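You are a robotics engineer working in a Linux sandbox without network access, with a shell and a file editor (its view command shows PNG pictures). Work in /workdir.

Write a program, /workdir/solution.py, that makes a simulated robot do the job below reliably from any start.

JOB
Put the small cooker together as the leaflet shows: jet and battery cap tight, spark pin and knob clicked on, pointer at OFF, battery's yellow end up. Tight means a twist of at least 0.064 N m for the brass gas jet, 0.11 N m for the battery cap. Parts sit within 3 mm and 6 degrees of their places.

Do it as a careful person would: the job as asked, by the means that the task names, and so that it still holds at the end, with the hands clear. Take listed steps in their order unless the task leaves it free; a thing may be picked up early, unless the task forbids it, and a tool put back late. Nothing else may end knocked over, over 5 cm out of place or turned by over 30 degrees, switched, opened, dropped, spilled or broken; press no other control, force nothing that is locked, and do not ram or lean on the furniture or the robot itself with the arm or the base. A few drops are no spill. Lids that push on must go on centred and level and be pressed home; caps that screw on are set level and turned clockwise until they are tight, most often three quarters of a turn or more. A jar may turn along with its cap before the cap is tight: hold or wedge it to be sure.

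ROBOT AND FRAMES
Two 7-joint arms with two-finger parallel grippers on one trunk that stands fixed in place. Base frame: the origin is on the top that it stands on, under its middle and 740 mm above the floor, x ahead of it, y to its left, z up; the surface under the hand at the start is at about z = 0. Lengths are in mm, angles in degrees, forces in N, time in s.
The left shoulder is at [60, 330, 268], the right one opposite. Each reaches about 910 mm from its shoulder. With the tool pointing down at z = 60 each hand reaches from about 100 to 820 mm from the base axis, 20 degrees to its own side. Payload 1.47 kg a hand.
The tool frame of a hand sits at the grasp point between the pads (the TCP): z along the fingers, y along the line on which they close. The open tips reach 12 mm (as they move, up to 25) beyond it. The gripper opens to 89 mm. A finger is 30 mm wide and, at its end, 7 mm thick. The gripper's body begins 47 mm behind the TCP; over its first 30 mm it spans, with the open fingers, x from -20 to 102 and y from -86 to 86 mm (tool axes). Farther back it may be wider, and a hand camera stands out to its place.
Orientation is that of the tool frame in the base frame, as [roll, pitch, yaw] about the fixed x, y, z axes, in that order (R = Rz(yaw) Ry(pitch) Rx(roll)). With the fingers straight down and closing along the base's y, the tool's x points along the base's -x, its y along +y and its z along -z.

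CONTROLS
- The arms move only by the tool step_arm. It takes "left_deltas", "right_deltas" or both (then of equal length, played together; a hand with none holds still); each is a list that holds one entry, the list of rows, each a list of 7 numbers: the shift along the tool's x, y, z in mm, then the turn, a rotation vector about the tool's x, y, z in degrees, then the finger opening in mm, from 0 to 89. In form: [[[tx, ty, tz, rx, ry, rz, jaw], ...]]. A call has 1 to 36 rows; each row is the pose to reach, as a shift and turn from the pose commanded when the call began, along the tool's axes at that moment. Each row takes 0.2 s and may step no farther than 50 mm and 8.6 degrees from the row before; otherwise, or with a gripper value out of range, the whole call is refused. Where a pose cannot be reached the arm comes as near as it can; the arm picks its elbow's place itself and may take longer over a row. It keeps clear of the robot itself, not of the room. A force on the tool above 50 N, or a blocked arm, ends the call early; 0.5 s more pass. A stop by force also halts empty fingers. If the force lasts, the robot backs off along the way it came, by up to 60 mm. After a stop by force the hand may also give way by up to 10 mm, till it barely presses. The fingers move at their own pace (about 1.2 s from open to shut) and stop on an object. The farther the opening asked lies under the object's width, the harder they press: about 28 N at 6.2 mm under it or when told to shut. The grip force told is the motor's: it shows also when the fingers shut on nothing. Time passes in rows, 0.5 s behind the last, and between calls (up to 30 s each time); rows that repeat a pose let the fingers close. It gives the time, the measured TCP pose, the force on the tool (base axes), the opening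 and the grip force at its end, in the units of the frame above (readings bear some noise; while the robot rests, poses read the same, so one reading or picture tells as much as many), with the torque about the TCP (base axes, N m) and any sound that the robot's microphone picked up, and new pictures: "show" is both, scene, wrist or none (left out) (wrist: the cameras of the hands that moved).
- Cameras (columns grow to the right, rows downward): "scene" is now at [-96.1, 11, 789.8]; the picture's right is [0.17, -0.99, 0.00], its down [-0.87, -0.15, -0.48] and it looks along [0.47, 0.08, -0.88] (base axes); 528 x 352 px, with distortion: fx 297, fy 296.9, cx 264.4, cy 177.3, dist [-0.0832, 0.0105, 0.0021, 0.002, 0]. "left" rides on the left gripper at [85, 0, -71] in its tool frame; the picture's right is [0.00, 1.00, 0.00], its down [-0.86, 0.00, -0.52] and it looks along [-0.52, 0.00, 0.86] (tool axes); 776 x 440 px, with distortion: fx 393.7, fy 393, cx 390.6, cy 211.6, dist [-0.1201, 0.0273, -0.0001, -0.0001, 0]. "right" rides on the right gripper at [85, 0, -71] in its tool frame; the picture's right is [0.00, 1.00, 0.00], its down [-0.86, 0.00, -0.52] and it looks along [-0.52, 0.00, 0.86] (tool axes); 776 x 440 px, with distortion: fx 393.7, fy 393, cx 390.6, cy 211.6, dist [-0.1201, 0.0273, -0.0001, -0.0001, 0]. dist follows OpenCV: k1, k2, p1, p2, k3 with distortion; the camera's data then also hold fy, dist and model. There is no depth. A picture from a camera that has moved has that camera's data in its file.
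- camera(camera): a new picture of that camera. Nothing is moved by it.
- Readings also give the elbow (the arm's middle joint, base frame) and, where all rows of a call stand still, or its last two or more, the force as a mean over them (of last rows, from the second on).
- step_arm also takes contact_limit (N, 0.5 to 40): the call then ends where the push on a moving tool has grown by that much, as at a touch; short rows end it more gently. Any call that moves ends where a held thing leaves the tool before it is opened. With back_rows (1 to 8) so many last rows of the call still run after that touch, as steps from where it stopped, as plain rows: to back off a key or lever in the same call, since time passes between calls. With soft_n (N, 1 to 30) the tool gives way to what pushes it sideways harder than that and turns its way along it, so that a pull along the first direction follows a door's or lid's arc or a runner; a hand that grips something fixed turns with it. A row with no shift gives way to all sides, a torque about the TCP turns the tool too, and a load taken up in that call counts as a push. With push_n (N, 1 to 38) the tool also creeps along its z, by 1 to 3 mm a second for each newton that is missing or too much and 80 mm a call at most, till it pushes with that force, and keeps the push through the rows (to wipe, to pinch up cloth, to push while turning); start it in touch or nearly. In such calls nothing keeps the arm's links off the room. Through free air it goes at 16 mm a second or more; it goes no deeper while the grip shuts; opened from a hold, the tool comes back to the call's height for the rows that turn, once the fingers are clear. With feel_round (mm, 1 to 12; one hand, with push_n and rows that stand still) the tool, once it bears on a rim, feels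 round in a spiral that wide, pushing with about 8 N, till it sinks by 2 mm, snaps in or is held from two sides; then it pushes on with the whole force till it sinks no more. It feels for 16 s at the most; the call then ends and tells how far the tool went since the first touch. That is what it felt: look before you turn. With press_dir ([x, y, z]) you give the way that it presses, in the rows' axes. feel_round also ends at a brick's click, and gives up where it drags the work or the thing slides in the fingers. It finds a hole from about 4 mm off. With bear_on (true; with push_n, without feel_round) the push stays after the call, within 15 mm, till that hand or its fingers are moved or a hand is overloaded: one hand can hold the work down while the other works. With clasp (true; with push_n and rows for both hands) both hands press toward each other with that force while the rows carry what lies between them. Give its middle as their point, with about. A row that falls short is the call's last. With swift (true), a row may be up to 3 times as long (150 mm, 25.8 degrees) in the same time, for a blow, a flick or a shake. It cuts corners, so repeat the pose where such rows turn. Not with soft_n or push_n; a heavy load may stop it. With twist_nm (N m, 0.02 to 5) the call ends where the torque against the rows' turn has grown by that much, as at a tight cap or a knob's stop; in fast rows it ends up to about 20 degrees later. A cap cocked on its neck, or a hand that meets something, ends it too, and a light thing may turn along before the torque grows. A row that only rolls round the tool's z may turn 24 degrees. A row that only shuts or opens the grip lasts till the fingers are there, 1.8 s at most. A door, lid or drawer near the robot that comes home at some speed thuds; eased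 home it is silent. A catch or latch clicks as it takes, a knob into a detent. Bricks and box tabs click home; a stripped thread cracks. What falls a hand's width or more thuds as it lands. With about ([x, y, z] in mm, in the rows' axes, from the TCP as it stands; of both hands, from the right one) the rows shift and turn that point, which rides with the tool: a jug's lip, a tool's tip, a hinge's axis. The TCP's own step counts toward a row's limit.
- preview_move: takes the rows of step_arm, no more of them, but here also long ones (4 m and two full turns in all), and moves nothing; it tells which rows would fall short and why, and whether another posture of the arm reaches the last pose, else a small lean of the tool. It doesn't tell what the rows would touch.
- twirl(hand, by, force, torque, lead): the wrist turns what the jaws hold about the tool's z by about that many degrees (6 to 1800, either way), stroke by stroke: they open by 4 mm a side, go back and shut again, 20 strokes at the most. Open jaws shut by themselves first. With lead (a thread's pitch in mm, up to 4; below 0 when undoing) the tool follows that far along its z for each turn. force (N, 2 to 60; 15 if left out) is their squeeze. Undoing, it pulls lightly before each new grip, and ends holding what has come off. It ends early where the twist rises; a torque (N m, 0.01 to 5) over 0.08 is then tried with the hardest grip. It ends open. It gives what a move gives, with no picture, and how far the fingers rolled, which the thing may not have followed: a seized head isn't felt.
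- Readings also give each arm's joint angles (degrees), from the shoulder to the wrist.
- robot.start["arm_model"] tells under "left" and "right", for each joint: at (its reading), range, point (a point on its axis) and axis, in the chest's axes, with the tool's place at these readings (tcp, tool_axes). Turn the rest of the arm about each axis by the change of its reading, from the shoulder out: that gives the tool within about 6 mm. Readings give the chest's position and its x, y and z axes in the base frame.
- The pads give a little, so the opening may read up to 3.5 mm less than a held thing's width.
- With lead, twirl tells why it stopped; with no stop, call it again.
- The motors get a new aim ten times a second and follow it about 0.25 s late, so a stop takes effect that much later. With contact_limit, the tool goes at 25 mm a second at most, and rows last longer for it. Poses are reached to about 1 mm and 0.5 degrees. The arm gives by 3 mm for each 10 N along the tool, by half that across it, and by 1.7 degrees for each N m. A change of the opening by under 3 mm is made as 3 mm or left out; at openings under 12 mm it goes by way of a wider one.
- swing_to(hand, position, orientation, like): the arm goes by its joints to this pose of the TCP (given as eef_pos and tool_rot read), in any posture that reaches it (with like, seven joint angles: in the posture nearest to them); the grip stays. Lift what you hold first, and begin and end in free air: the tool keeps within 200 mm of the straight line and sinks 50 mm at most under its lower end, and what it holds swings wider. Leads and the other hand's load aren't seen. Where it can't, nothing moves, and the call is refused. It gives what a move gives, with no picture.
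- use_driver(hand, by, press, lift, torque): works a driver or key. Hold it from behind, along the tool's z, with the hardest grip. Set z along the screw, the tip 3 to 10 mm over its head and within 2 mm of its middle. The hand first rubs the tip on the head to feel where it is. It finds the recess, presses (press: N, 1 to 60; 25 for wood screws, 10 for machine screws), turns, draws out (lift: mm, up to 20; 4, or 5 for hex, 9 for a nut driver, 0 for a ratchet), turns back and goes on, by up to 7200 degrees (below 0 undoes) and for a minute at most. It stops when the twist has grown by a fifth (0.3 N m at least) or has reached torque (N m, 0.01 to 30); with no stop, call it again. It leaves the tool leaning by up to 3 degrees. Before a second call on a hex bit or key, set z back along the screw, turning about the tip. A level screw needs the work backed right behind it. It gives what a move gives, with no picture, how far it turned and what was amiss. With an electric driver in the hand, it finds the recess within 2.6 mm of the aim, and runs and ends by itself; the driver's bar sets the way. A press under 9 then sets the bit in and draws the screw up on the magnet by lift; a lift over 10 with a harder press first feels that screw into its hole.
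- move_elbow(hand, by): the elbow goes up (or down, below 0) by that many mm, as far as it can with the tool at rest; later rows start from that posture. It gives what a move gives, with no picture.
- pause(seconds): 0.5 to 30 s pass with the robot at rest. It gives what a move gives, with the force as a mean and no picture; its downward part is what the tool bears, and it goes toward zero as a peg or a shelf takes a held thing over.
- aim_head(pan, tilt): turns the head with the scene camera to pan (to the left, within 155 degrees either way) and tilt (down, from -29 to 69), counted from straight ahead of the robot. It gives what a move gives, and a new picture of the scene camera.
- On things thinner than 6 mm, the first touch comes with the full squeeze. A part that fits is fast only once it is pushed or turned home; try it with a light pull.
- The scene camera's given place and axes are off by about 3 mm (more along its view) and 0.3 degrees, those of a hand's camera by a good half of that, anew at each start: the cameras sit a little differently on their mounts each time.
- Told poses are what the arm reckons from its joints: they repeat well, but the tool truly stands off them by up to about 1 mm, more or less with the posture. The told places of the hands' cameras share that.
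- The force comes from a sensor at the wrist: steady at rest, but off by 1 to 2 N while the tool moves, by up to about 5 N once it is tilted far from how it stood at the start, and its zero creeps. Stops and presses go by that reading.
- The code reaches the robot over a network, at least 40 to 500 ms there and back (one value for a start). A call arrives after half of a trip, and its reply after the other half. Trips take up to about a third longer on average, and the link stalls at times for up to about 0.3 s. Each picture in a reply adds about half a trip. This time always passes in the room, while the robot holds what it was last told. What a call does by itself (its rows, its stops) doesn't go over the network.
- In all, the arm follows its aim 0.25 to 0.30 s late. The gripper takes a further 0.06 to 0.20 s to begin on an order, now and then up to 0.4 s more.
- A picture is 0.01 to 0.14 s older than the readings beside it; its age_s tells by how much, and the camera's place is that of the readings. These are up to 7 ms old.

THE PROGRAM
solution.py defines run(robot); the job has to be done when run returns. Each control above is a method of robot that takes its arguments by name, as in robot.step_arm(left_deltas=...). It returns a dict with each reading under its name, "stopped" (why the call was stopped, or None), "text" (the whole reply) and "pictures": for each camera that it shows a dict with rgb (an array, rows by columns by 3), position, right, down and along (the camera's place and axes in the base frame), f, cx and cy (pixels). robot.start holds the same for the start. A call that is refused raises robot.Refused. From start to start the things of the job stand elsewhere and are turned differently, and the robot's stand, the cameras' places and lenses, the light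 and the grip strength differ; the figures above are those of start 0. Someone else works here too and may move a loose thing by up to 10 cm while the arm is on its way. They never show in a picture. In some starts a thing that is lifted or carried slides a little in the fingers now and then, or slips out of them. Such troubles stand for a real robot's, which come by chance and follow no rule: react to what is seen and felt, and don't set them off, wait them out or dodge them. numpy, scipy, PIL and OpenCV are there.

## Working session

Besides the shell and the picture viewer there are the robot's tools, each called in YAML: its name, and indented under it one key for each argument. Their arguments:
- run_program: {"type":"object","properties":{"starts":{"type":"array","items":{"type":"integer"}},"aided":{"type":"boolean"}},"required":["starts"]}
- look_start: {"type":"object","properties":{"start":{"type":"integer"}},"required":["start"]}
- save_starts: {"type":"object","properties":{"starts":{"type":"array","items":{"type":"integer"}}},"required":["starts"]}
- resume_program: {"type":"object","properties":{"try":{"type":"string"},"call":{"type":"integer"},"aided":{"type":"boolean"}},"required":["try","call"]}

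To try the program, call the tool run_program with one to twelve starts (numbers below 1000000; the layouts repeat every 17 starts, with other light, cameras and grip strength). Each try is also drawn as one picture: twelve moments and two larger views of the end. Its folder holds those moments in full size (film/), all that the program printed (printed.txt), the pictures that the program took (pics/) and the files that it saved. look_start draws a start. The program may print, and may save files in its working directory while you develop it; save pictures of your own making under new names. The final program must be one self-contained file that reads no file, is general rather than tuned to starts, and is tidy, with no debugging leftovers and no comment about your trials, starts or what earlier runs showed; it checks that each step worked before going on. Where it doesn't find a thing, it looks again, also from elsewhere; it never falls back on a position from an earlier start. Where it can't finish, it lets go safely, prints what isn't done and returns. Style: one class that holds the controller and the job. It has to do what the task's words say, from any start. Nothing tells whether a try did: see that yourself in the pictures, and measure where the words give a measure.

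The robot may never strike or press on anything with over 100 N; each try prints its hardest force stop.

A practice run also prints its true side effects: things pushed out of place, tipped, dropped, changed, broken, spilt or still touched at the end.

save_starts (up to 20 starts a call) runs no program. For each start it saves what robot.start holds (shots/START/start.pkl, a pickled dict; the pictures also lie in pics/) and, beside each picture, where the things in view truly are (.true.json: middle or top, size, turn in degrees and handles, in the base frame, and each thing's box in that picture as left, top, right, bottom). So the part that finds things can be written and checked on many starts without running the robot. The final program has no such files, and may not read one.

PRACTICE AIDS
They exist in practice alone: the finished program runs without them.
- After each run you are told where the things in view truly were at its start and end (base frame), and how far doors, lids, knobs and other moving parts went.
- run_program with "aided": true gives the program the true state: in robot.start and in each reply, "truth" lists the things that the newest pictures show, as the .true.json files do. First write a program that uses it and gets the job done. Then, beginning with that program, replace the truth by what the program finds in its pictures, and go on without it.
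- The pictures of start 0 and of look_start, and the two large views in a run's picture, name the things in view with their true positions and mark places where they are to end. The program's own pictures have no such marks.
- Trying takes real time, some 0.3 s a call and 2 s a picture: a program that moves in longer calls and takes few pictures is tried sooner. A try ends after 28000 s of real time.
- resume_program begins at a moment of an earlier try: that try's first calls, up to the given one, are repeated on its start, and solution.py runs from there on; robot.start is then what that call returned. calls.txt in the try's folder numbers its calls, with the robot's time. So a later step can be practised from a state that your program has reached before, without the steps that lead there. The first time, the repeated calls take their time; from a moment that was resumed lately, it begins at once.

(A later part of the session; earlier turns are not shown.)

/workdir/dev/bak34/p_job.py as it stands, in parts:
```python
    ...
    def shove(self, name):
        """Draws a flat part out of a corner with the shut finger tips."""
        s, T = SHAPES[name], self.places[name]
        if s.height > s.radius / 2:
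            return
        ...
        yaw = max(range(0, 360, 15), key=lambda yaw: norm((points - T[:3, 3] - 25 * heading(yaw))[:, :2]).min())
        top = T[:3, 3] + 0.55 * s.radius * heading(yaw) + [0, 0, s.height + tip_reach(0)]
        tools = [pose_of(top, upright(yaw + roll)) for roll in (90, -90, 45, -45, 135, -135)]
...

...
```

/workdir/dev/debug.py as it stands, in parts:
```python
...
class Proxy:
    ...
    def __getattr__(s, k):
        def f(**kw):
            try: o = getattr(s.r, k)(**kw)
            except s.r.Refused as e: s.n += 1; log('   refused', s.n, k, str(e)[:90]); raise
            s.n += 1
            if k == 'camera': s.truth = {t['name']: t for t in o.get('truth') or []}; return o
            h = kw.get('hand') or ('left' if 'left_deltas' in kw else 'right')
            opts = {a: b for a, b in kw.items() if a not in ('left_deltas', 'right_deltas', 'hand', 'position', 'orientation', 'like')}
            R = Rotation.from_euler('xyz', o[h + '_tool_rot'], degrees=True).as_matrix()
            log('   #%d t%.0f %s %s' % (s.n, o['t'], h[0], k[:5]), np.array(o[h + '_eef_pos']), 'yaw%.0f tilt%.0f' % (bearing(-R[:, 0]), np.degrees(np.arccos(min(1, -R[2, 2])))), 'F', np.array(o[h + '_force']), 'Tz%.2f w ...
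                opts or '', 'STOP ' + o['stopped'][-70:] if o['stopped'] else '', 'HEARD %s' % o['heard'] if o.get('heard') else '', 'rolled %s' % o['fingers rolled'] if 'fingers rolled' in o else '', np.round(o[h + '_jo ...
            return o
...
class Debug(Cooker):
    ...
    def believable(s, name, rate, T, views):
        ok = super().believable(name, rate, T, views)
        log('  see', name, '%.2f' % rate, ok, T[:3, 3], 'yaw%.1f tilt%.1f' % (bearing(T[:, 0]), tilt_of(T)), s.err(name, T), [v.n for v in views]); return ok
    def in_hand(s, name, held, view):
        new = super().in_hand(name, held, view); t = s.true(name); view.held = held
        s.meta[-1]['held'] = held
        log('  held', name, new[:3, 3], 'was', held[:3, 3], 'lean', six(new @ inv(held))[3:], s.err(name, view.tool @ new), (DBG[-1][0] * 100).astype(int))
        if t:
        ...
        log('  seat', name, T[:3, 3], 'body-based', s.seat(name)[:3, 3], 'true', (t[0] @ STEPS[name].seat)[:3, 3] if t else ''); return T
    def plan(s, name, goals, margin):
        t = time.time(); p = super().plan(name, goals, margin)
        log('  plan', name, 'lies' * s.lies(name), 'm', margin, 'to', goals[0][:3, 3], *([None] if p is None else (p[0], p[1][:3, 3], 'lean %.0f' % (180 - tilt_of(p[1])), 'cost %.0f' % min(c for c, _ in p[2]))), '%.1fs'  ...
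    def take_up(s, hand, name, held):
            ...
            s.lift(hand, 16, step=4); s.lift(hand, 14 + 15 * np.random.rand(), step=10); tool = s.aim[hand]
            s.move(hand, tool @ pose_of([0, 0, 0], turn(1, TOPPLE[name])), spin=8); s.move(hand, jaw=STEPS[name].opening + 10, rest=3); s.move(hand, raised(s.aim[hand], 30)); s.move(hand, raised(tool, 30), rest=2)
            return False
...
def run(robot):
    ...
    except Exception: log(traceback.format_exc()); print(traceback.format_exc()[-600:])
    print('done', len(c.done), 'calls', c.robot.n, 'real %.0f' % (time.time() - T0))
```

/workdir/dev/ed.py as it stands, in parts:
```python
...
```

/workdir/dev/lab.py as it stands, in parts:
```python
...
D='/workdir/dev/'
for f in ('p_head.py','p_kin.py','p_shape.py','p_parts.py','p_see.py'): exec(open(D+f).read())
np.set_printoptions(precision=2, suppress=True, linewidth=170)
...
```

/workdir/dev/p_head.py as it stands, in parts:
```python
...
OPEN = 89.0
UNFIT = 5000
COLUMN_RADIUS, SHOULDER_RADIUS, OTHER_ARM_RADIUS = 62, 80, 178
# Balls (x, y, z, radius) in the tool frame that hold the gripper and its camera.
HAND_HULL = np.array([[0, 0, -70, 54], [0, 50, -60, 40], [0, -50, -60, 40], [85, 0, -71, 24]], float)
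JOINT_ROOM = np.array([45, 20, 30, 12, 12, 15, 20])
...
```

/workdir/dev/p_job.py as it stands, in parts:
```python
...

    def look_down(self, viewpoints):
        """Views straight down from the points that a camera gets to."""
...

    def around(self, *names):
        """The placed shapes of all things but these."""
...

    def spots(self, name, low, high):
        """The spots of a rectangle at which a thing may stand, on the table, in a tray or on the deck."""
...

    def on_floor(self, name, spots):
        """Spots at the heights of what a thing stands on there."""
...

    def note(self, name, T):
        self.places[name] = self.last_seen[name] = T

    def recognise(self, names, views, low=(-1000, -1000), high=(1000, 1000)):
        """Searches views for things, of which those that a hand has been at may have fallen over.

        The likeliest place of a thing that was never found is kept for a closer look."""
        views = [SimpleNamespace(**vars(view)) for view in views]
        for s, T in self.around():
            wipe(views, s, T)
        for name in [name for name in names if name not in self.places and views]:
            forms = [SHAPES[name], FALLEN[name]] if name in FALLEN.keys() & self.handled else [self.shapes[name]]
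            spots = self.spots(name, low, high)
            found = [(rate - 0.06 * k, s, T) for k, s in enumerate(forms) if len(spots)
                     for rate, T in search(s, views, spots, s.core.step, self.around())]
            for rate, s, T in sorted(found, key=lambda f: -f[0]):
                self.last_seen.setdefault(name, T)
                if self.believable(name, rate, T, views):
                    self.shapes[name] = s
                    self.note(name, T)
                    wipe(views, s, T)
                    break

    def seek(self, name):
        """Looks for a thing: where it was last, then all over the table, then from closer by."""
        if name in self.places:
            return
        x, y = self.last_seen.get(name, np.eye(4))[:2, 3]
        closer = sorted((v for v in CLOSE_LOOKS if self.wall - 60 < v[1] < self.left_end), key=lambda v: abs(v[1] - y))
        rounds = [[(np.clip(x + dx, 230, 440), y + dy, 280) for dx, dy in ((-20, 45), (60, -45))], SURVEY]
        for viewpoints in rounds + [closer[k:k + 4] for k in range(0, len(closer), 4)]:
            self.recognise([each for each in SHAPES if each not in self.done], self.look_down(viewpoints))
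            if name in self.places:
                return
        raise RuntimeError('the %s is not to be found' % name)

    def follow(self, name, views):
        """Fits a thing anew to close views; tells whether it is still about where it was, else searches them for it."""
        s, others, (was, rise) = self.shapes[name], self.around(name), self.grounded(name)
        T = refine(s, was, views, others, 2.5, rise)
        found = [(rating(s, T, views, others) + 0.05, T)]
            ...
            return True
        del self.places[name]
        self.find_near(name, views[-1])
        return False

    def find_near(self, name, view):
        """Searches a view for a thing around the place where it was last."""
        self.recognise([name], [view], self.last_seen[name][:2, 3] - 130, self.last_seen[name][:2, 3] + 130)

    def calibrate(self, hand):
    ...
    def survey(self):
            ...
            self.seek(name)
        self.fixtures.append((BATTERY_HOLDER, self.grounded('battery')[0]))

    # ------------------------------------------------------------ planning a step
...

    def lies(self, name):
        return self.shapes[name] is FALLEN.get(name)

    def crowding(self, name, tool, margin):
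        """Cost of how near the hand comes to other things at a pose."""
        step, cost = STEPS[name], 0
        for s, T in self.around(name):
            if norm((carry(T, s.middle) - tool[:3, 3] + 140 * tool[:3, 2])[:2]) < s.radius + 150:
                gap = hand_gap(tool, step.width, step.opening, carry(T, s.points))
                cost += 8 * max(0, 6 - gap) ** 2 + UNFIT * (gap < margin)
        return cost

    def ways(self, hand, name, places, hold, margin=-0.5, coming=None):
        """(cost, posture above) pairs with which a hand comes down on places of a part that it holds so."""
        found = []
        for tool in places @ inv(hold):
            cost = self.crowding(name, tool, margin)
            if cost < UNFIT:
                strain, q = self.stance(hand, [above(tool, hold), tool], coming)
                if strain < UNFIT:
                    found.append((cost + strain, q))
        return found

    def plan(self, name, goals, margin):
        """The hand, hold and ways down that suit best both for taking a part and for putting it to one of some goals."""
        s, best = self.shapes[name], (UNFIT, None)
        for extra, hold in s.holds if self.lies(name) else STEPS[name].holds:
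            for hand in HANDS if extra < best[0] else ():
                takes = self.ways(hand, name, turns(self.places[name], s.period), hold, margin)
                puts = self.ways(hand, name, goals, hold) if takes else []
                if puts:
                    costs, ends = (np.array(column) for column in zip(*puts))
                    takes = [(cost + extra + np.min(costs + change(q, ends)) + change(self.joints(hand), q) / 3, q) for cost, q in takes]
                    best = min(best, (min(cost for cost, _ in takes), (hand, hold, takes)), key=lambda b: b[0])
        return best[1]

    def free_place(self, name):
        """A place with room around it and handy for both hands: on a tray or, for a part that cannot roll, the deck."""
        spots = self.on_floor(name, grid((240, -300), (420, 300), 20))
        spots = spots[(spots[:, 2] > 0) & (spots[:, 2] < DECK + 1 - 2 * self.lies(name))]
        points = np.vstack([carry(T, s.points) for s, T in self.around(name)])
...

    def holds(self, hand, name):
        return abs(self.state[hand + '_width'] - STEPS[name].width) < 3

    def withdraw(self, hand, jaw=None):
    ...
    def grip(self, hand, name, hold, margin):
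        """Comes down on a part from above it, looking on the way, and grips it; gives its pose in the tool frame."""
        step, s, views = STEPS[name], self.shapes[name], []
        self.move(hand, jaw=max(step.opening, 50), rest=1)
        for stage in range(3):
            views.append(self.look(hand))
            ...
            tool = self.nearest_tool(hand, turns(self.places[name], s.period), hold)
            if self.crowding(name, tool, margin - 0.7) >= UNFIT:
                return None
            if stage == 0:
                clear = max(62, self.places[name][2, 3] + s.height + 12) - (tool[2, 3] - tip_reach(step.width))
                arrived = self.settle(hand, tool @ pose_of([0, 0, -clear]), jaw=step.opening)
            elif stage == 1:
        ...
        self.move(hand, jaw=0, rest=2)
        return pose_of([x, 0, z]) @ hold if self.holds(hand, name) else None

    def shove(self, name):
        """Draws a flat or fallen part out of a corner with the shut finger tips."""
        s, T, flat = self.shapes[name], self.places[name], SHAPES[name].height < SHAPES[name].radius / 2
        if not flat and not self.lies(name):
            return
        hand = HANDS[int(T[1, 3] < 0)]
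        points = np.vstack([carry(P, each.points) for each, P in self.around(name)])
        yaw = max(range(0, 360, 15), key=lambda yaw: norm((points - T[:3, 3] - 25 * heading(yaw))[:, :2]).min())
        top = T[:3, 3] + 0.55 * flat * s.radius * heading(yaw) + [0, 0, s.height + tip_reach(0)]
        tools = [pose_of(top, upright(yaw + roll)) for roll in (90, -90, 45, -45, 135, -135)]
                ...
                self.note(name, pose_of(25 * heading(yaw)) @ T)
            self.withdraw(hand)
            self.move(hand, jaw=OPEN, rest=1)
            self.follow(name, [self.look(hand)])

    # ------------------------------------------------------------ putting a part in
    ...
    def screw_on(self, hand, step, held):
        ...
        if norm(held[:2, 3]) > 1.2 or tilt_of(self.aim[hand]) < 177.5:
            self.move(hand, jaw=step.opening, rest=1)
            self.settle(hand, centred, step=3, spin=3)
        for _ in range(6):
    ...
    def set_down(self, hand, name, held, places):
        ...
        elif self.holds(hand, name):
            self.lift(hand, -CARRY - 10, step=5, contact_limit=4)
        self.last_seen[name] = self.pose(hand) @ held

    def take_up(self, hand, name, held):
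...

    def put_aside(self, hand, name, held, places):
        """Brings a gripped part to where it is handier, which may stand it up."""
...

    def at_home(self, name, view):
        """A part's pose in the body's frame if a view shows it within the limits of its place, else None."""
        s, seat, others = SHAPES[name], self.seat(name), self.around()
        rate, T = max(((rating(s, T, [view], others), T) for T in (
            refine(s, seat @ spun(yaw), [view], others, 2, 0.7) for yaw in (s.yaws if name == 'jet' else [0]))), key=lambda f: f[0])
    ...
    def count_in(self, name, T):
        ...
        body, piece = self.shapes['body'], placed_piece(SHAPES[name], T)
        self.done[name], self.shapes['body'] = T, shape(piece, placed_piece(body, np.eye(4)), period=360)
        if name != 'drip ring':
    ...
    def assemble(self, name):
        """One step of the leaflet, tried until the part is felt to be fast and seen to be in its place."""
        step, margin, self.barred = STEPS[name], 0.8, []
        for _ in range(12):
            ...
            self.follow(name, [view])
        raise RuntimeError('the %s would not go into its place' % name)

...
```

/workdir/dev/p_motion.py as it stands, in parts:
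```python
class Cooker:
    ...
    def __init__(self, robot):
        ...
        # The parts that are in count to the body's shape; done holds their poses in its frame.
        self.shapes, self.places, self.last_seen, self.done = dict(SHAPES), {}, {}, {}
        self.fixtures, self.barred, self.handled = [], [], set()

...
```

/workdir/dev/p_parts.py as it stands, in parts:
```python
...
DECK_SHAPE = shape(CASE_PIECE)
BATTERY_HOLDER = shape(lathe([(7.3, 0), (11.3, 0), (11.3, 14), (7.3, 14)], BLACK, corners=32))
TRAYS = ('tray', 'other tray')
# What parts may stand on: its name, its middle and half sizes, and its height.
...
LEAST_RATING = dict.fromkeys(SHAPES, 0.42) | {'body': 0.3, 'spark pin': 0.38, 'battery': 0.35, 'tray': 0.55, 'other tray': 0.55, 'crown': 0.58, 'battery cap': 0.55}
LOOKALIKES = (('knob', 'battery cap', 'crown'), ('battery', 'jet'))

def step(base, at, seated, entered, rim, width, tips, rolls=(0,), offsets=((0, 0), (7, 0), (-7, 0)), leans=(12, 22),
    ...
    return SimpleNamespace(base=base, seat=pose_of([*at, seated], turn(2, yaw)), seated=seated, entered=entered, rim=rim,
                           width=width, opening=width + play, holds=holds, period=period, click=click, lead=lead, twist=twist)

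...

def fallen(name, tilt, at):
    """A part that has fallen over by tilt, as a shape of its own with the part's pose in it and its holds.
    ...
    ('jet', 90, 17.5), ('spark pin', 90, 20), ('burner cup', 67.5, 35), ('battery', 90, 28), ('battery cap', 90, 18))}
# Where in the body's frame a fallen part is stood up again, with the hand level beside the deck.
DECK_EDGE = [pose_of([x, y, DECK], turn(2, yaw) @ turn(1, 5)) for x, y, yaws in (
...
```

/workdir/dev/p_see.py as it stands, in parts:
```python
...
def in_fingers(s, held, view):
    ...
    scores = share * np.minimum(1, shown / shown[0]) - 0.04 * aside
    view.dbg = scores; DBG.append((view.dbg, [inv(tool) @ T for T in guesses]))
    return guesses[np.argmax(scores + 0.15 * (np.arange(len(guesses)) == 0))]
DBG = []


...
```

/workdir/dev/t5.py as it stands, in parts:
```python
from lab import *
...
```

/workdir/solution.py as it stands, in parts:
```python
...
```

View /tmp/a.png

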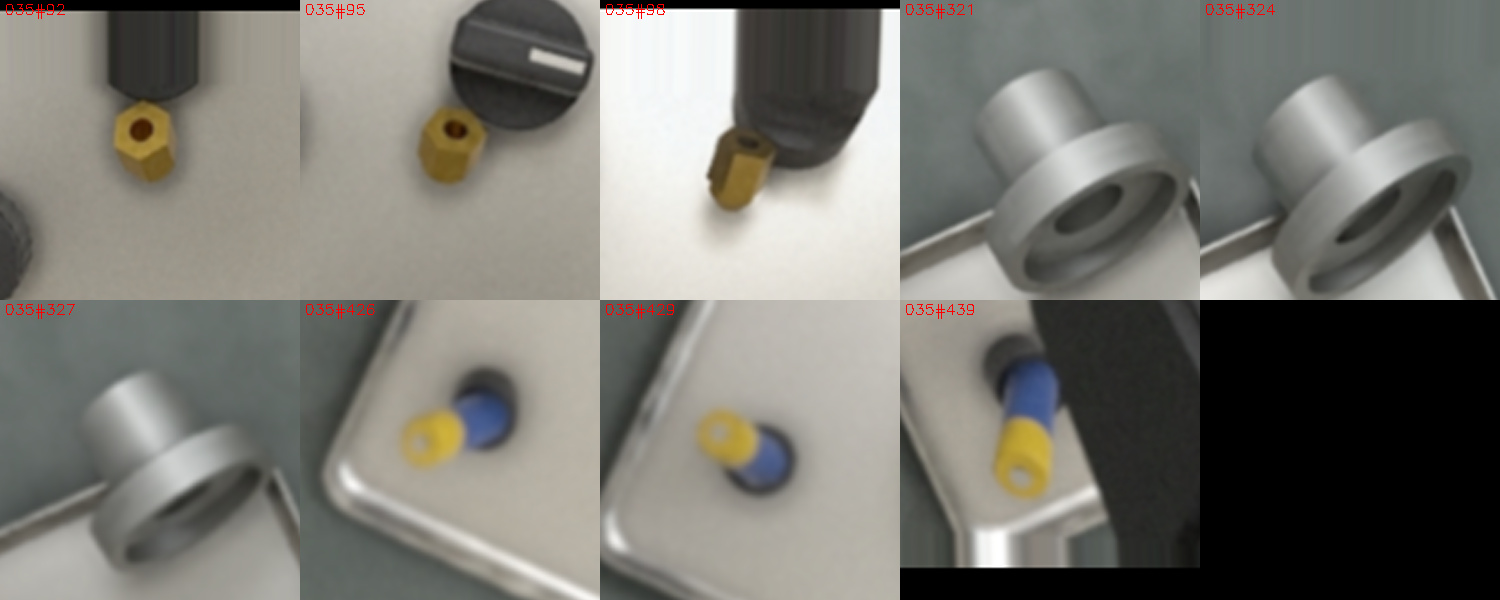

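```bash
cd /workdir/dev; mkdir -p bak35; cp p_*.py debug.py bak35/; cat > e.py <<'E'
from ed import *
between('p_job.py', "    def look_down(self", "    def around(self", '''    def look_from(self, hand, tools):
        """The view from the handiest of some poses, in a list that is empty if the hand gets to none."""
        self.make_room(hand, [tool[1, 3] for tool in tools])
        if not self.visit(hand, tools):
            return []
        self.move(hand, jaw=OPEN, rest=1)
        return [self.look(hand)]

    def look_down(self, viewpoints):
        """Views straight down from the points that a camera gets to."""
        views = []
        for x, y, z in viewpoints:
            hand, y = HANDS[int(y < 0)], max(y, self.wall + 100)
            tools = [pose_of([x, y, z], turn(2, yaw) @ DOWNWARD) @ inv(self.mounts[hand]) for yaw in (0, 25, -25, 90, -90, 180)]
            views += self.look_from(hand, tools[:3]) or self.look_from(hand, tools[3:])
        return views

    def look_at(self, spot):
        """Close views of a spot from two sides, a quarter turn apart."""
        hand, views = HANDS[int(spot[1] < 0)], []
        for yaws in ((45, 225), (135, 315)):
            tools = [pose_of(at_height(spot - back * heading(yaw), 180), upright(yaw)) for back in (35, 100) for yaw in yaws]
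            views += self.look_from(hand, tools[:2]) or self.look_from(hand, tools[2:])
        return views

''')
between('p_job.py', "    def spots(self", "    def on_floor(self", '''    def spots(self, name, about):
        """The spots at which a thing may stand, on the table, in a tray or on the deck: all, or those about a point."""
        low, high = (-30, self.wall), (self.front - 25, self.left_end)
        if about is not None:
            low, high = np.maximum(low, about[:2] - 130), np.minimum(high, about[:2] + 130)
        spots = grid(low, high, self.shapes[name].core.step)
        for foot, radius in [(np.array([-20, 0, 0]), 55)] + [(arm.shoulder, 92) for arm in self.arms.values()]:
            spots = spots[norm((spots - foot)[:, :2]) > radius]
        return self.on_floor(name, spots)

''')
between('p_job.py', "    def note(self", "    def follow(self", '''    def note(self, name, T):
        self.places[name], self.hints[name] = T, [(0.35, T[:3, 3])]

    def recognise(self, names, views, about=None):
        """Searches views for things, of which those that a hand has been at may have fallen over.

        A doubtful find of a part is only kept as a hint, unless the views were taken to settle that very one."""
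        views = [SimpleNamespace(**vars(view)) for view in views]
        for s, T in self.around():
            wipe(views, s, T)
        for name in [name for name in names if name not in self.places and views]:
            forms = [SHAPES[name], *FALLEN[name]] if name in FALLEN.keys() & self.handled else [self.shapes[name]]
            spots = self.spots(name, about)
            found = [(rate - 0.06 * (s is not forms[0]), s, T) for s in forms if len(spots)
                     for rate, T in search(s, views, spots, s.core.step, self.around())]
            for rate, s, T in sorted(found, key=lambda f: -f[0]):
                aimed = about is not None and len(views) > 1 and norm((T[:3, 3] - about)[:2]) < 30
                if (aimed or rate > SURE_RATING or name not in STEPS) and self.believable(name, rate, T, views):
                    self.shapes[name] = s
                    self.note(name, T)
                    wipe(views, s, T)
                    break
                if rate > 0.2:
                    self.hints[name].append((rate, T[:3, 3]))

    def seek(self, name):
        """Looks for a thing: closely at the spots that hint at it, then again all over the table, then from closer by."""
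        closer = [point for point in CLOSE_LOOKS if self.wall - 60 < point[1] < self.left_end]
        for viewpoints in [[], SURVEY] + [closer[k:k + 4] for k in range(0, len(closer), 4)]:
            self.recognise([each for each in SHAPES if each not in self.done], self.look_down(viewpoints))
            for _ in range(3):
                if name not in self.places and self.hints[name]:
                    _, spot = max(self.hints[name], key=lambda hint: hint[0])
                    self.recognise([name], self.look_at(spot), spot)
                    self.hints[name] = [hint for hint in self.hints[name] if name in self.places or norm((hint[1] - spot)[:2]) > 30]
            if name in self.places:
                return
        raise RuntimeError('the %s is not to be found' % name)

''')
sub('p_job.py', '''        del self.places[name]
        self.find_near(name, views[-1])
        return False

    def find_near(self, name, view):
        """Searches a view for a thing around the place where it was last."""
        self.recognise([name], [view], self.last_seen[name][:2, 3] - 130, self.last_seen[name][:2, 3] + 130)
''', '''        del self.places[name]
        self.recognise([name], views[-1:], was[:3, 3])
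        return False
''',
"        self.fixtures.append((BATTERY_HOLDER, self.grounded('battery')[0]))\n",
"        self.fixtures = [(s, self.grounded(name)[0]) for name, s in HOLDERS.items()]\n")
between('p_job.py', "    def lies(self", "    def free_place(self", '''    def lies(self, name):
        return self.shapes[name] is not SHAPES[name]

    def width(self, name, hold):
        """How wide a part is between fingers that hold it so: across it or, if it lies, from end to end."""
        return SHAPES[name].height if self.lies(name) and abs(hold[1, 0]) > 0.7 else STEPS[name].width

    def crowding(self, name, tool, hold, margin):
        """Cost of how near the hand comes to other things at a pose."""
        width, cost = self.width(name, hold), 0
        for s, T in self.around(name):
            if norm((carry(T, s.middle) - tool[:3, 3] + 140 * tool[:3, 2])[:2]) < s.radius + 150:
                gap = hand_gap(tool, width, width + STEPS[name].play, carry(T, s.points))
                cost += 8 * max(0, 6 - gap) ** 2 + UNFIT * (gap < margin)
        return cost

    def ways(self, hand, name, places, hold, margin=-0.5, coming=None):
        """(cost, posture above) pairs with which a hand comes down on places of a part that it holds so."""
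        found = []
        for tool in places @ inv(hold):
            cost = self.crowding(name, tool, hold, margin)
            if cost < UNFIT:
                strain, q = self.stance(hand, [above(tool, hold), tool], coming)
                if strain < UNFIT:
                    found.append((cost + strain, q))
        return found

    def plan(self, name, holds, goals, margin):
        """The hand, hold and ways down that suit best both for taking a part and for putting it to one of some goals."""
        best = UNFIT, None
        for extra, hold in holds:
            for hand in HANDS if extra < best[0] else ():
                takes = self.ways(hand, name, turns(self.places[name], self.shapes[name].period), hold, margin)
                puts = self.ways(hand, name, goals, hold) if takes else []
                if puts:
                    costs, ends = (np.array(column) for column in zip(*puts))
                    takes = [(cost + extra + np.min(costs + change(q, ends)) + change(self.joints(hand), q) / 3, q) for cost, q in takes]
                    best = min(best, (min(cost for cost, _ in takes), (hand, hold, takes)), key=lambda b: b[0])
        return best[1]

    def next_move(self, name, margin):
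        """A plan that takes a part to its seat or else stands it up or moves it aside, and the places in the latter cases."""
        s, step = self.shapes[name], STEPS[name]
        if self.lies(name):
            edge = self.places['body'] @ DECK_EDGE @ inv(s.part)
            plan, aside, holds = self.plan(name, s.holds, edge, margin), edge, s.holds + s.other_holds
        else:
            plan, aside, holds = self.plan(name, step.holds, turns(self.seat(name), step.period), margin), None, step.holds
        if plan is None:
            aside = turns(self.free_place(name), 0)
            plan = self.plan(name, holds, aside, margin)
        return plan, aside

''')
sub('p_job.py', '''    def holds(self, hand, name):
        return abs(self.state[hand + '_width'] - STEPS[name].width) < 3
''', '''    def holds(self, hand):
        return abs(self.state[hand + '_width'] - self.held_width) < 3
''',
'''        step, s, views = STEPS[name], self.shapes[name], []
        self.move(hand, jaw=max(step.opening, 50), rest=1)
''', '''        s, views, self.held_width = self.shapes[name], [], self.width(name, hold)
        opening = self.held_width + STEPS[name].play
        self.move(hand, jaw=max(opening, 50), rest=1)
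''',
"self.crowding(name, tool, margin - 0.7)", "self.crowding(name, tool, hold, margin - 0.7)",
"(tool[2, 3] - tip_reach(step.width))", "(tool[2, 3] - tip_reach(self.held_width))",
"pose_of([0, 0, -clear]), jaw=step.opening)", "pose_of([0, 0, -clear]), jaw=opening)",
'''        """Draws a flat or fallen part out of a corner with the shut finger tips."""
        s, T, flat = self.shapes[name], self.places[name], SHAPES[name].height < SHAPES[name].radius / 2
        if not flat and not self.lies(name):
            return
''', '''        """Draws a flat part out of a corner with the shut finger tips."""
        s, T = self.shapes[name], self.places[name]
''',
"0.55 * flat * s.radius", "0.55 * s.radius",
'''            self.withdraw(hand)
            self.move(hand, jaw=OPEN, rest=1)
            self.follow(name, [self.look(hand)])
''', '''            self.withdraw(hand)
''',
"self.move(hand, jaw=step.opening, rest=1)\n            self.settle(hand, centred", "self.move(hand, jaw=step.width + step.play, rest=1)\n            self.settle(hand, centred",
"self.move(hand, jaw=step.opening, rest=1)\n            self.move(hand, self.aim[hand] @ spun(-40))", "self.move(hand, jaw=step.width + step.play, rest=1)\n            self.move(hand, self.aim[hand] @ spun(-40))",
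'''            self.lift(hand, -CARRY - 10, step=5, contact_limit=4)
        self.last_seen[name] = self.pose(hand) @ held
''', '''            self.lift(hand, -CARRY - 10, step=5, contact_limit=4)
''')
between('p_job.py', "    def put_aside(self", "    def at_home(self", '''    def leave(self, hand, name, held):
        """Notes the spot under the fingers as the one at which a part is to be looked for."""
        T = self.pose(hand) @ held
        if self.lies(name) and tilt_of(T) > 45:
            self.shapes[name], T = SHAPES[name], pose_of((T @ self.shapes[name].part)[:3, 3])
        self.note(name, pose_of(self.on_floor(name, T[None, :3, 3])[0], turn(2, bearing(T[:, 0]))))

    def put_aside(self, hand, name, held, places):
        """Brings a gripped part to where it is handier, which may stand it up."""
        if self.take_up(hand, name, held):
            self.set_down(hand, name, held, places)
        self.leave(hand, name, held)

    def put_in(self, hand, name, held, taken):
        """Brings a gripped part to its seat and makes it fast; tells whether that felt right."""
        step, zero = STEPS[name], self.support(hand)
        entered = (step.click or step.lead) and norm((taken - self.seat(name))[:3, 3]) < step.entered - step.seated
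        if not entered:
            self.take_up(hand, name, held)
        for _ in range(3):
            if not self.holds(hand) or 'body' not in self.places:
                break
            if not entered:
                held, tool = self.line_up(hand, name, held)
                zero = self.support(hand)
                entered = tool is not None and self.enter(hand, name, held, tool, zero)
            if entered and (not step.click or self.click_on(hand, step, zero)):
                self.note(name, self.pose(hand) @ held)
                return bool(step.click) or (self.screw_on(hand, step, held) if step.lead else self.bed_down(hand, name, held))
            entered = False
            self.lift(hand, max(0, CARRY - (self.pose(hand) @ held)[2, 3]), step=10)
        if self.holds(hand):
            self.set_down(hand, name, held, turns(taken, SHAPES[name].period))
        self.leave(hand, name, held)
        return False

''')
sub('p_job.py', "self.seat(name), self.around()\n", "self.seat(name), self.around(name)\n",
"        self.done[name], self.shapes['body'] =", "        del self.places[name]\n        self.done[name], self.shapes['body'] =")
between('p_job.py', "        step, margin, self.barred = STEPS[name], 0.8, []", "        raise RuntimeError('the %s would not go", '''        margin, self.barred, until = 0.8, [], self.state['t'] + STEP_TIME
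        for _ in range(12):
            if self.state['t'] > until:
                break
            self.seek('body')
            self.seek(name)
            plan, aside = self.next_move(name, margin)
            if plan is None:
                if margin < 0.8 and SHAPES[name].height < SHAPES[name].radius / 2:
                    self.shove(name)
                margin, self.barred = 0.3, []
                del self.places[name]
                continue
            hand, hold, ways = plan
            opening = self.width(name, hold) + STEPS[name].play
            self.make_room(hand, [self.places[name][1, 3], self.seat(name)[1, 3]])
            self.handled.add(name)
            held = self.grip(hand, name, hold, margin) if self.go(hand, ways) else None
            if held is None:
                margin += 1.5 * bool(self.state['stopped'])
                self.withdraw(hand, opening)
                continue
            taken = self.places.pop(name)
            if aside is not None:
                self.put_aside(hand, name, held, aside)
                self.withdraw(hand, opening)
                continue
            fast = self.put_in(hand, name, held, taken)
            self.withdraw(hand, opening)
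            self.move(hand, jaw=OPEN, rest=1)
            view = self.look(hand)
            T = self.at_home(name, view) if fast else None
            if T is not None:
                self.count_in(name, T)
                return
            self.follow(name, [view])
''')
s = open('p_job.py').read().replace("self.holds(hand, name)", "self.holds(hand)"); open('p_job.py', 'w').write(s)
sub('p_motion.py', "self.shapes, self.places, self.last_seen, self.done = dict(SHAPES), {}, {}, {}\n        self.fixtures, self.barred, self.handled = [], [], set()",
    "self.shapes, self.places, self.done, self.hints = dict(SHAPES), {}, {}, {name: [] for name in SHAPES}\n        self.fixtures, self.barred, self.handled, self.held_width = [], [], set(), OPEN")
sub('p_parts.py', "BATTERY_HOLDER = shape(lathe([(7.3, 0), (11.3, 0), (11.3, 14), (7.3, 14)], BLACK, corners=32))\n",
    "# What keeps two of the parts upright on their tray.\nHOLDERS = {'battery': shape(lathe([(7.3, 0), (11.3, 0), (11.3, 14), (7.3, 14)], BLACK, corners=32)),\n           'spark pin': shape(lathe([(0, 0), (1.8, 0), (1.8, 10), (0, 10)], corners=16))}\n",
    "LOOKALIKES =", "SURE_RATING = 0.55\nLOOKALIKES =",
    "opening=width + play,", "play=play,")
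between('p_parts.py', "def fallen(name", "# Where in the body's frame", '''def fallen(name, tilt, high, low):
    """A part that has fallen over by tilt, as a shape of its own with the part's pose in it and its holds.

    The fingers take it at some heights along its axis: the high ones let it be stood up, the low ones only moved,
    as does a hold by its ends."""
    s, T = SHAPES[name], pose_of([0, 0, 0], turn(1, tilt))
    T[:3, 3] = -at_height(carry(T, s.middle), carry(T, s.points)[:, 2].min())
    lying = shape(placed_piece(s, T), period=360)

    def holds(along, width, yaw, aside=0):
        x, _, z = carry(T, np.array([0, 0, along]))
        return [inv(pose_of([x, aside, max(2, z - 8) + tip_reach(width)], upright(way))) for way in (yaw, yaw + 180)]

    lying.part = T
    lying.holds, lying.other_holds = ([(8 * abs(along - high[0]), hold) for along in heights
                                       for hold in holds(along, STEPS[name].width, 0)] for heights in (high, low))
    if tilt == 90:
        lying.other_holds += [(300 + 8 * abs(y), hold) for y in (0, 11, -11) for hold in holds(s.height / 2, s.height, 90, y)]
    return lying


FALLEN = {
    'jet': [fallen('jet', 90, [17.5], [6, -5])],
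    'spark pin': [fallen('spark pin', 90, [20, 28, 36], [12, 4, -5])],
    'burner cup': [fallen('burner cup', tilt, [35, 43, 27], []) for tilt in (67.5, 84)],
    'battery': [fallen('battery', 90, [28, 19, 38, 48], [10, 0])],
    'battery cap': [fallen('battery cap', 90, [18, 25], [10, 0])],
}
''')
sub('p_head.py', "UNFIT = 5000\n", "UNFIT = 5000\n# Seconds after which no new try at a step is begun.\nSTEP_TIME = 700\n")
sub('p_see.py', "    view.dbg = scores; DBG.append((view.dbg, [inv(tool) @ T for T in guesses]))\n", "", "DBG = []\n", "")
sub('debug.py', ", (DBG[-1][0] * 100).astype(int))", ")",
 "    def plan(s, name, goals, margin):\n        t = time.time(); p = super().plan(name, goals, margin)", "    def plan(s, name, holds, goals, margin):\n        t = time.time(); p = super().plan(name, holds, goals, margin)",
 "            s.n += 1\n", "            s.n += 1\n            if s.n > 1300: raise SystemError('call cap')\n",
 "            R = Rotation.from_euler", "            s.elbow = min(getattr(s, '__dict__').get('elbow', 0), o['right_elbow'][1]); s.fold = max(s.__dict__.get('fold', 0), o[h + '_joint angles'][3])\n            R = Rotation.from_euler",
 "if k == 'swing_to' else '')", "if k == 'swing_to' or o[h + '_joint angles'][3] > 172 else '', 'ELBOW %.0f' % o[h + '_elbow'][1] if o[h + '_elbow'][1] < -425 else '')",
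 "print('done', len(c.done), 'calls', c.robot.n,", "print('done', len(c.done), 'calls', c.robot.n, 'elbow gap %.0f fold %.0f' % (c.robot.elbow - c.wall, c.robot.fold),",
 "STEPS[name].opening + 10", "STEPS[name].width + 18",
 "        ok = super().believable(name, rate, T, views)\n", "        ok = super().believable(name, rate, T, views)\n")
sub('debug.py', "    def in_hand(s", "    def look_at(s, spot):\n        log('  look_at', spot, {k: [round(h[0], 2) for h in v] for k, v in s.hints.items() if k not in s.places and k not in s.done}); return super().look_at(spot)\n    def in_hand(s")
E
python3 e.py; grep -n "opening\|last_seen" p_*.py debug.py | cut -c1-150; ./mk
```

```text
p_job.py:253:        opening = self.held_width + STEPS[name].play
p_job.py:254:        self.move(hand, jaw=max(opening, 50), rest=1)
p_job.py:264:                arrived = self.settle(hand, tool @ pose_of([0, 0, -clear]), jaw=opening)
p_job.py:481:            opening = self.width(name, hold) + STEPS[name].play
p_job.py:487:                self.withdraw(hand, opening)
p_job.py:492:                self.withdraw(hand, opening)
p_job.py:495:            self.withdraw(hand, opening)
p_kin.py:44:    """How far the finger tips stand beyond the TCP at an opening."""
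p_parts.py:4:    """Both fingers and their links at an opening, in the tool frame."""
p_parts.py:12:    """How far the hand stays from points while it comes down to a pose and works between two openings."""
```

```bash
cd /workdir/dev; cat t31.py | head -40; cat > t36.py <<'E'
from lab import *
for run in sorted(os.path.basename(r) for r in glob.glob(R0+'034_*')+glob.glob(R0+'033_*')):
    M=metas(run); ns=[n for n in sorted(M) if M[n]['cur']=='spark pin'][:3]
    if len(ns)<3 or 'spark pin' not in M[ns[0]]['places']: continue
    vs=[got(run,n) for n in ns]; T=M[ns[1]]['places'].get('spark pin'); s=SHAPES['spark pin']
    if T is None: continue
    out=[]
    for k in (1,2,3):
        others=[(HOLDERS['spark pin'],T)]
        L=refine(s,T,vs[:k],others,2); r=rating(s,L,vs[:k],others)
        lean=refine(s,L,vs[:k],others,3,rise=4,tilt=8)
        out.append('%.2f %+.2f t%.1f'%(r,rating(s,lean,vs[:k],others)-r,tilt_of(lean)))
    print(run,' | '.join(out))
E
python3 t36.py
```

```text
from t25 import *
def one(d):
    c=cooker(d+'/state_jet.pkl'); t=d[-2:]; rng=np.random.default_rng(int(d.split('start')[1]))
    for name,st in STEPS.items():
        if name in FALLEN:
            T0=c.places[name]; c.shapes[name]=FALLEN[name]; t+=' | '+name[-4:]
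            for k in range(2):
                yaw=rng.uniform(0,360); c.places[name]=pose_of(T0[:3,3]+25*heading(yaw),turn(2,yaw)); t0=time.time()
                p=c.plan(name,c.places['body']@DECK_EDGE@inv(FALLEN[name].part),0.8)
                if p is None:
                    p=c.plan(name,turns(c.free_place(name),0),0.8); t+=' none' if p is None else ' move'
                else: t+=' %s%d'%(p[0][0],min(k for k,_ in p[2]))
        del c.places[name]; c.count_in(name,st.seat)
    return t
if __name__=='__main__':
    for t in Pool(2).map(one,sorted(glob.glob('/workdir/runs/%s_start*'%sys.argv[1]))): print(t)
033_start0 0.52 -0.01 t0.4 | 0.61 -0.01 t0.3 | 0.55 -0.01 t0.6
033_start1 0.50 +0.00 t0.9 | 0.61 +0.02 t0.9 | 0.57 +0.02 t1.0
033_start10 0.49 -0.00 t1.2 | 0.59 +0.00 t0.7 | 0.55 +0.01 t0.5
033_start12 0.63 +0.02 t0.2 | 0.72 +0.00 t0.4 | 0.63 +0.00 t0.6
033_start2 0.53 -0.00 t0.6 | 0.57 +0.00 t0.3 | 0.60 -0.00 t0.2
033_start3 0.32 +0.00 t1.4 | 0.30 +0.03 t4.6 | 0.28 +0.05 t4.5
033_start4 0.51 +0.01 t1.0 | 0.55 -0.00 t0.7 | 0.56 -0.01 t0.6
033_start6 0.50 -0.01 t0.6 | 0.51 +0.06 t0.8 | 0.57 +0.00 t0.5
033_start7 0.61 +0.00 t0.1 | 0.70 +0.00 t0.5 | 0.64 -0.00 t0.4
033_start8 0.60 +0.00 t0.1 | 0.63 -0.00 t0.2 | 0.62 -0.00 t0.4
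033_start9 0.52 +0.00 t0.7 | 0.55 -0.00 t0.3 | 0.55 +0.02 t0.5
034_start1 0.55 -0.00 t0.5 | 0.63 -0.02 t0.6 | 0.61 +0.00 t0.5
034_start10 0.61 -0.00 t0.2 | 0.71 +0.00 t0.4 | 0.68 +0.00 t0.5
034_start11 0.48 -0.00 t0.3 | 0.49 +0.00 t0.1 | 0.56 -0.00 t0.5
034_start13 0.66 -0.01 t0.3 | 0.77 +0.00 t0.1 | 0.69 +0.00 t0.3
034_start14 0.68 -0.00 t0.3 | 0.76 -0.01 t0.4 | 0.68 +0.00 t0.6
034_start15 0.60 +0.00 t0.3 | 0.68 +0.00 t0.3 | 0.61 -0.00 t0.2
034_start16 0.48 +0.00 t0.2 | 0.57 -0.01 t0.6 | 0.57 +0.00 t0.4
034_start17 0.49 -0.01 t0.8 | 0.58 -0.01 t0.5 | 0.56 +0.01 t0.7
034_start22 0.47 -0.01 t0.5 | 0.57 +0.00 t0.2 | 0.58 +0.00 t0.2
034_start3 0.50 +0.00 t1.1 | 0.54 -0.01 t0.8 | 0.56 +0.00 t0.0
034_start6 0.56 -0.02 t0.7 | 0.61 +0.01 t0.6 | 0.60 -0.02 t0.7
034_start8 0.54 -0.00 t0.4 | 0.63 +0.00 t0.5 | 0.64 -0.00 t0.2
```

```bash
cd /workdir/dev; sed -n 1,14p t25.py; cat > t31.py <<'E'
from t25 import *
def one(d):
    c=cooker(d+'/state_jet.pkl'); t=d[-2:]; rng=np.random.default_rng(int(d.split('start')[1]))
    c.fixtures=[(s,c.grounded(n)[0]) for n,s in HOLDERS.items()]; c.hints={n:[] for n in SHAPES}
    for name,st in STEPS.items():
        if name in FALLEN:
            T0=c.places[name]; s=c.shapes[name]=FALLEN[name][0]; t+=' | '+name[-4:]
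            pts=np.vstack([carry(P,e.points) for e,P in c.around(name)]); tree=cKDTree(pts)
            for k in range(3):
                for _ in range(50):
                    yaw=rng.uniform(0,360); T=pose_of(T0[:3,3]+rng.uniform(5,40)*heading(rng.uniform(0,360)),turn(2,yaw))
                    axis=carry(T@s.part,np.linspace([0,0,3],[0,0,SHAPES[name].height-3],12))
                    if tree.query(axis)[0].min()>st.width/2*(0.6 if 'cup' in name else 1) and c.on_floor(name,T[None,:3,3])[0,2]==c.on_floor(name,T0[None,:3,3])[0,2]: break
                c.places[name]=T; t0=time.time()
                p,aside=c.next_move(name,0.3)
                t+=' none' if p is None else ' %s%s'%(p[0][0],'-up' if len(aside)==len(DECK_EDGE) else '-end' if abs(p[1][1,0])>.7 else '-mv')
        del c.places[name]; c.places[name]=0; c.count_in(name,st.seat)
    return t
if __name__=='__main__':
    for t in Pool(2).map(one,sorted(glob.glob('/workdir/runs/%s_start*'%sys.argv[1]))): print(t)
E
time python3 t31.py 034
```

```text
import sys,pickle,glob,time,os
src=open('/workdir/solution.py').read().split('# ======== development')[0]; exec(src)
np.set_printoptions(precision=0,suppress=True)
from multiprocessing import Pool
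def cooker(pk):
    n,sv=pickle.load(open(pk,'rb')); c=Cooker.__new__(Cooker); vars(c).update(sv); c.barred=[]; c.shapes=dict(SHAPES); c.done={}; c.handled=set(); return c
def one(d):
    c=cooker(d+'/state_jet.pkl'); t=d[-2:]
    for name,st in STEPS.items():
        p=c.plan(name,turns(c.seat(name),st.period),0.8)
        if p is None: t+=' %s:NONE'%name
        else:
            cost=min(k for k,_ in p[2]); lean=180-tilt_of(p[1])
            t+=' '+(p[0][0] if cost<450 and lean<1 else '[%s %s %d L%d]'%(name,p[0][0],cost,round(lean)))multiprocessing.pool.RemoteTraceback: 
"""
Traceback (most recent call last):
  File "/workdir/dev/t31.py", line 8, in one
    pts=np.vstack([carry(P,e.points) for e,P in c.around(name)]); tree=cKDTree(pts)
                                                                       ^^^^^^^
NameError: name 'cKDTree' is not defined
"""

The above exception was the direct cause of the following exception:

Traceback (most recent call last):
  File "/workdir/dev/t31.py", line 20, in <module>
    for t in Pool(2).map(one,sorted(glob.glob('/workdir/runs/%s_start*'%sys.argv[1]))): print(t)
             ~~~~~~~~~~~^^^^^^^^^^^^^^^^^^^^^^^^^^^^^^^^^^^^^^^^^^^^^^^^^^^^^^^^^^^^^^
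NameError: name 'cKDTree' is not defined

real	0m0.457s
user	0m0.578s
sys	0m0.069s
```

```bash
cd /workdir/dev; sed -i '1a from scipy.spatial import cKDTree' t31.py; sed -i "s/p=c.plan(name,turns/p=c.plan(name,st.holds,turns/; s/del c.places\[name\]; c.count_in/c.count_in/" t25.py; time python3 t31.py 034
```

```text
t1 | jet l-up r-up r-up |  pin r-up r-mv r-end |  cup l-up l-up l-up | tery r-mv r-mv r-mv |  cap r-end r-up none
10 | jet r-up r-up r-mv |  pin r-up r-up r-up |  cup l-up l-up l-up | tery r-up r-mv r-end |  cap r-end r-up r-end
11 | jet r-up r-up r-up |  pin r-up r-up r-mv |  cup l-up l-up l-up | tery r-end r-up none |  cap r-up r-up r-up
13 | jet r-up r-up r-up |  pin r-up r-up r-up |  cup none l-up l-up | tery r-mv r-mv r-up |  cap r-mv r-end r-end
14 | jet r-mv r-up r-end |  pin r-up r-up r-up |  cup l-up l-up l-up | tery r-up r-up r-end |  cap l-up l-end l-end
15 | jet r-up r-up r-up |  pin none r-up r-mv |  cup none none none | tery r-end r-up r-up |  cap r-up r-up r-mv
16 | jet r-up r-up r-up |  pin r-up r-up r-up |  cup l-up l-up l-up | tery r-up none r-up |  cap r-up r-up r-end
17 | jet r-up r-up r-end |  pin none r-up r-up |  cup l-up l-up l-up | tery r-up r-up none |  cap r-up r-up none
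22 | jet r-up r-up r-mv |  pin r-up r-mv r-mv |  cup l-up l-up l-up | tery r-up r-up none |  cap r-up r-up r-up
t3 | jet r-up r-up r-up |  pin r-mv r-up r-mv |  cup l-up none l-up | tery r-up r-up r-up |  cap r-up r-up r-up
t6 | jet l-up r-mv r-up |  pin r-up r-mv r-mv |  cup l-up l-up l-up | tery none none r-end |  cap l-end l-up r-up
t8 | jet r-up r-end r-up |  pin r-mv r-mv r-up |  cup none l-up none | tery r-up r-end r-up |  cap r-end r-end r-mv
real	0m23.040s
user	0m43.526s
sys	0m0.204s
```

```bash
cd /workdir/dev; cat > e.py <<'E'
from ed import *
sub('p_job.py', '''        """Draws a flat part out of a corner with the shut finger tips."""
        s, T = self.shapes[name], self.places[name]
''', '''        """Draws a flat part out of a corner with the shut finger tips, or rolls a fallen one out."""
        s, T, lies = self.shapes[name], self.places[name], self.lies(name)
        if not lies and s.height > s.radius / 2:
            return
''',
"        yaw = max(range(0, 360, 15), key=", "        yaws = bearing(T[:, 0]) + np.array([90, -90]) if lies else range(0, 360, 15)\n        yaw = max(yaws, key=",
"0.55 * s.radius", "0.55 * (not lies) * s.radius",
"if margin < 0.8 and SHAPES[name].height < SHAPES[name].radius / 2:", "if margin < 0.8:")
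E
python3 e.py; ./mk
```

```text
(no output)
```

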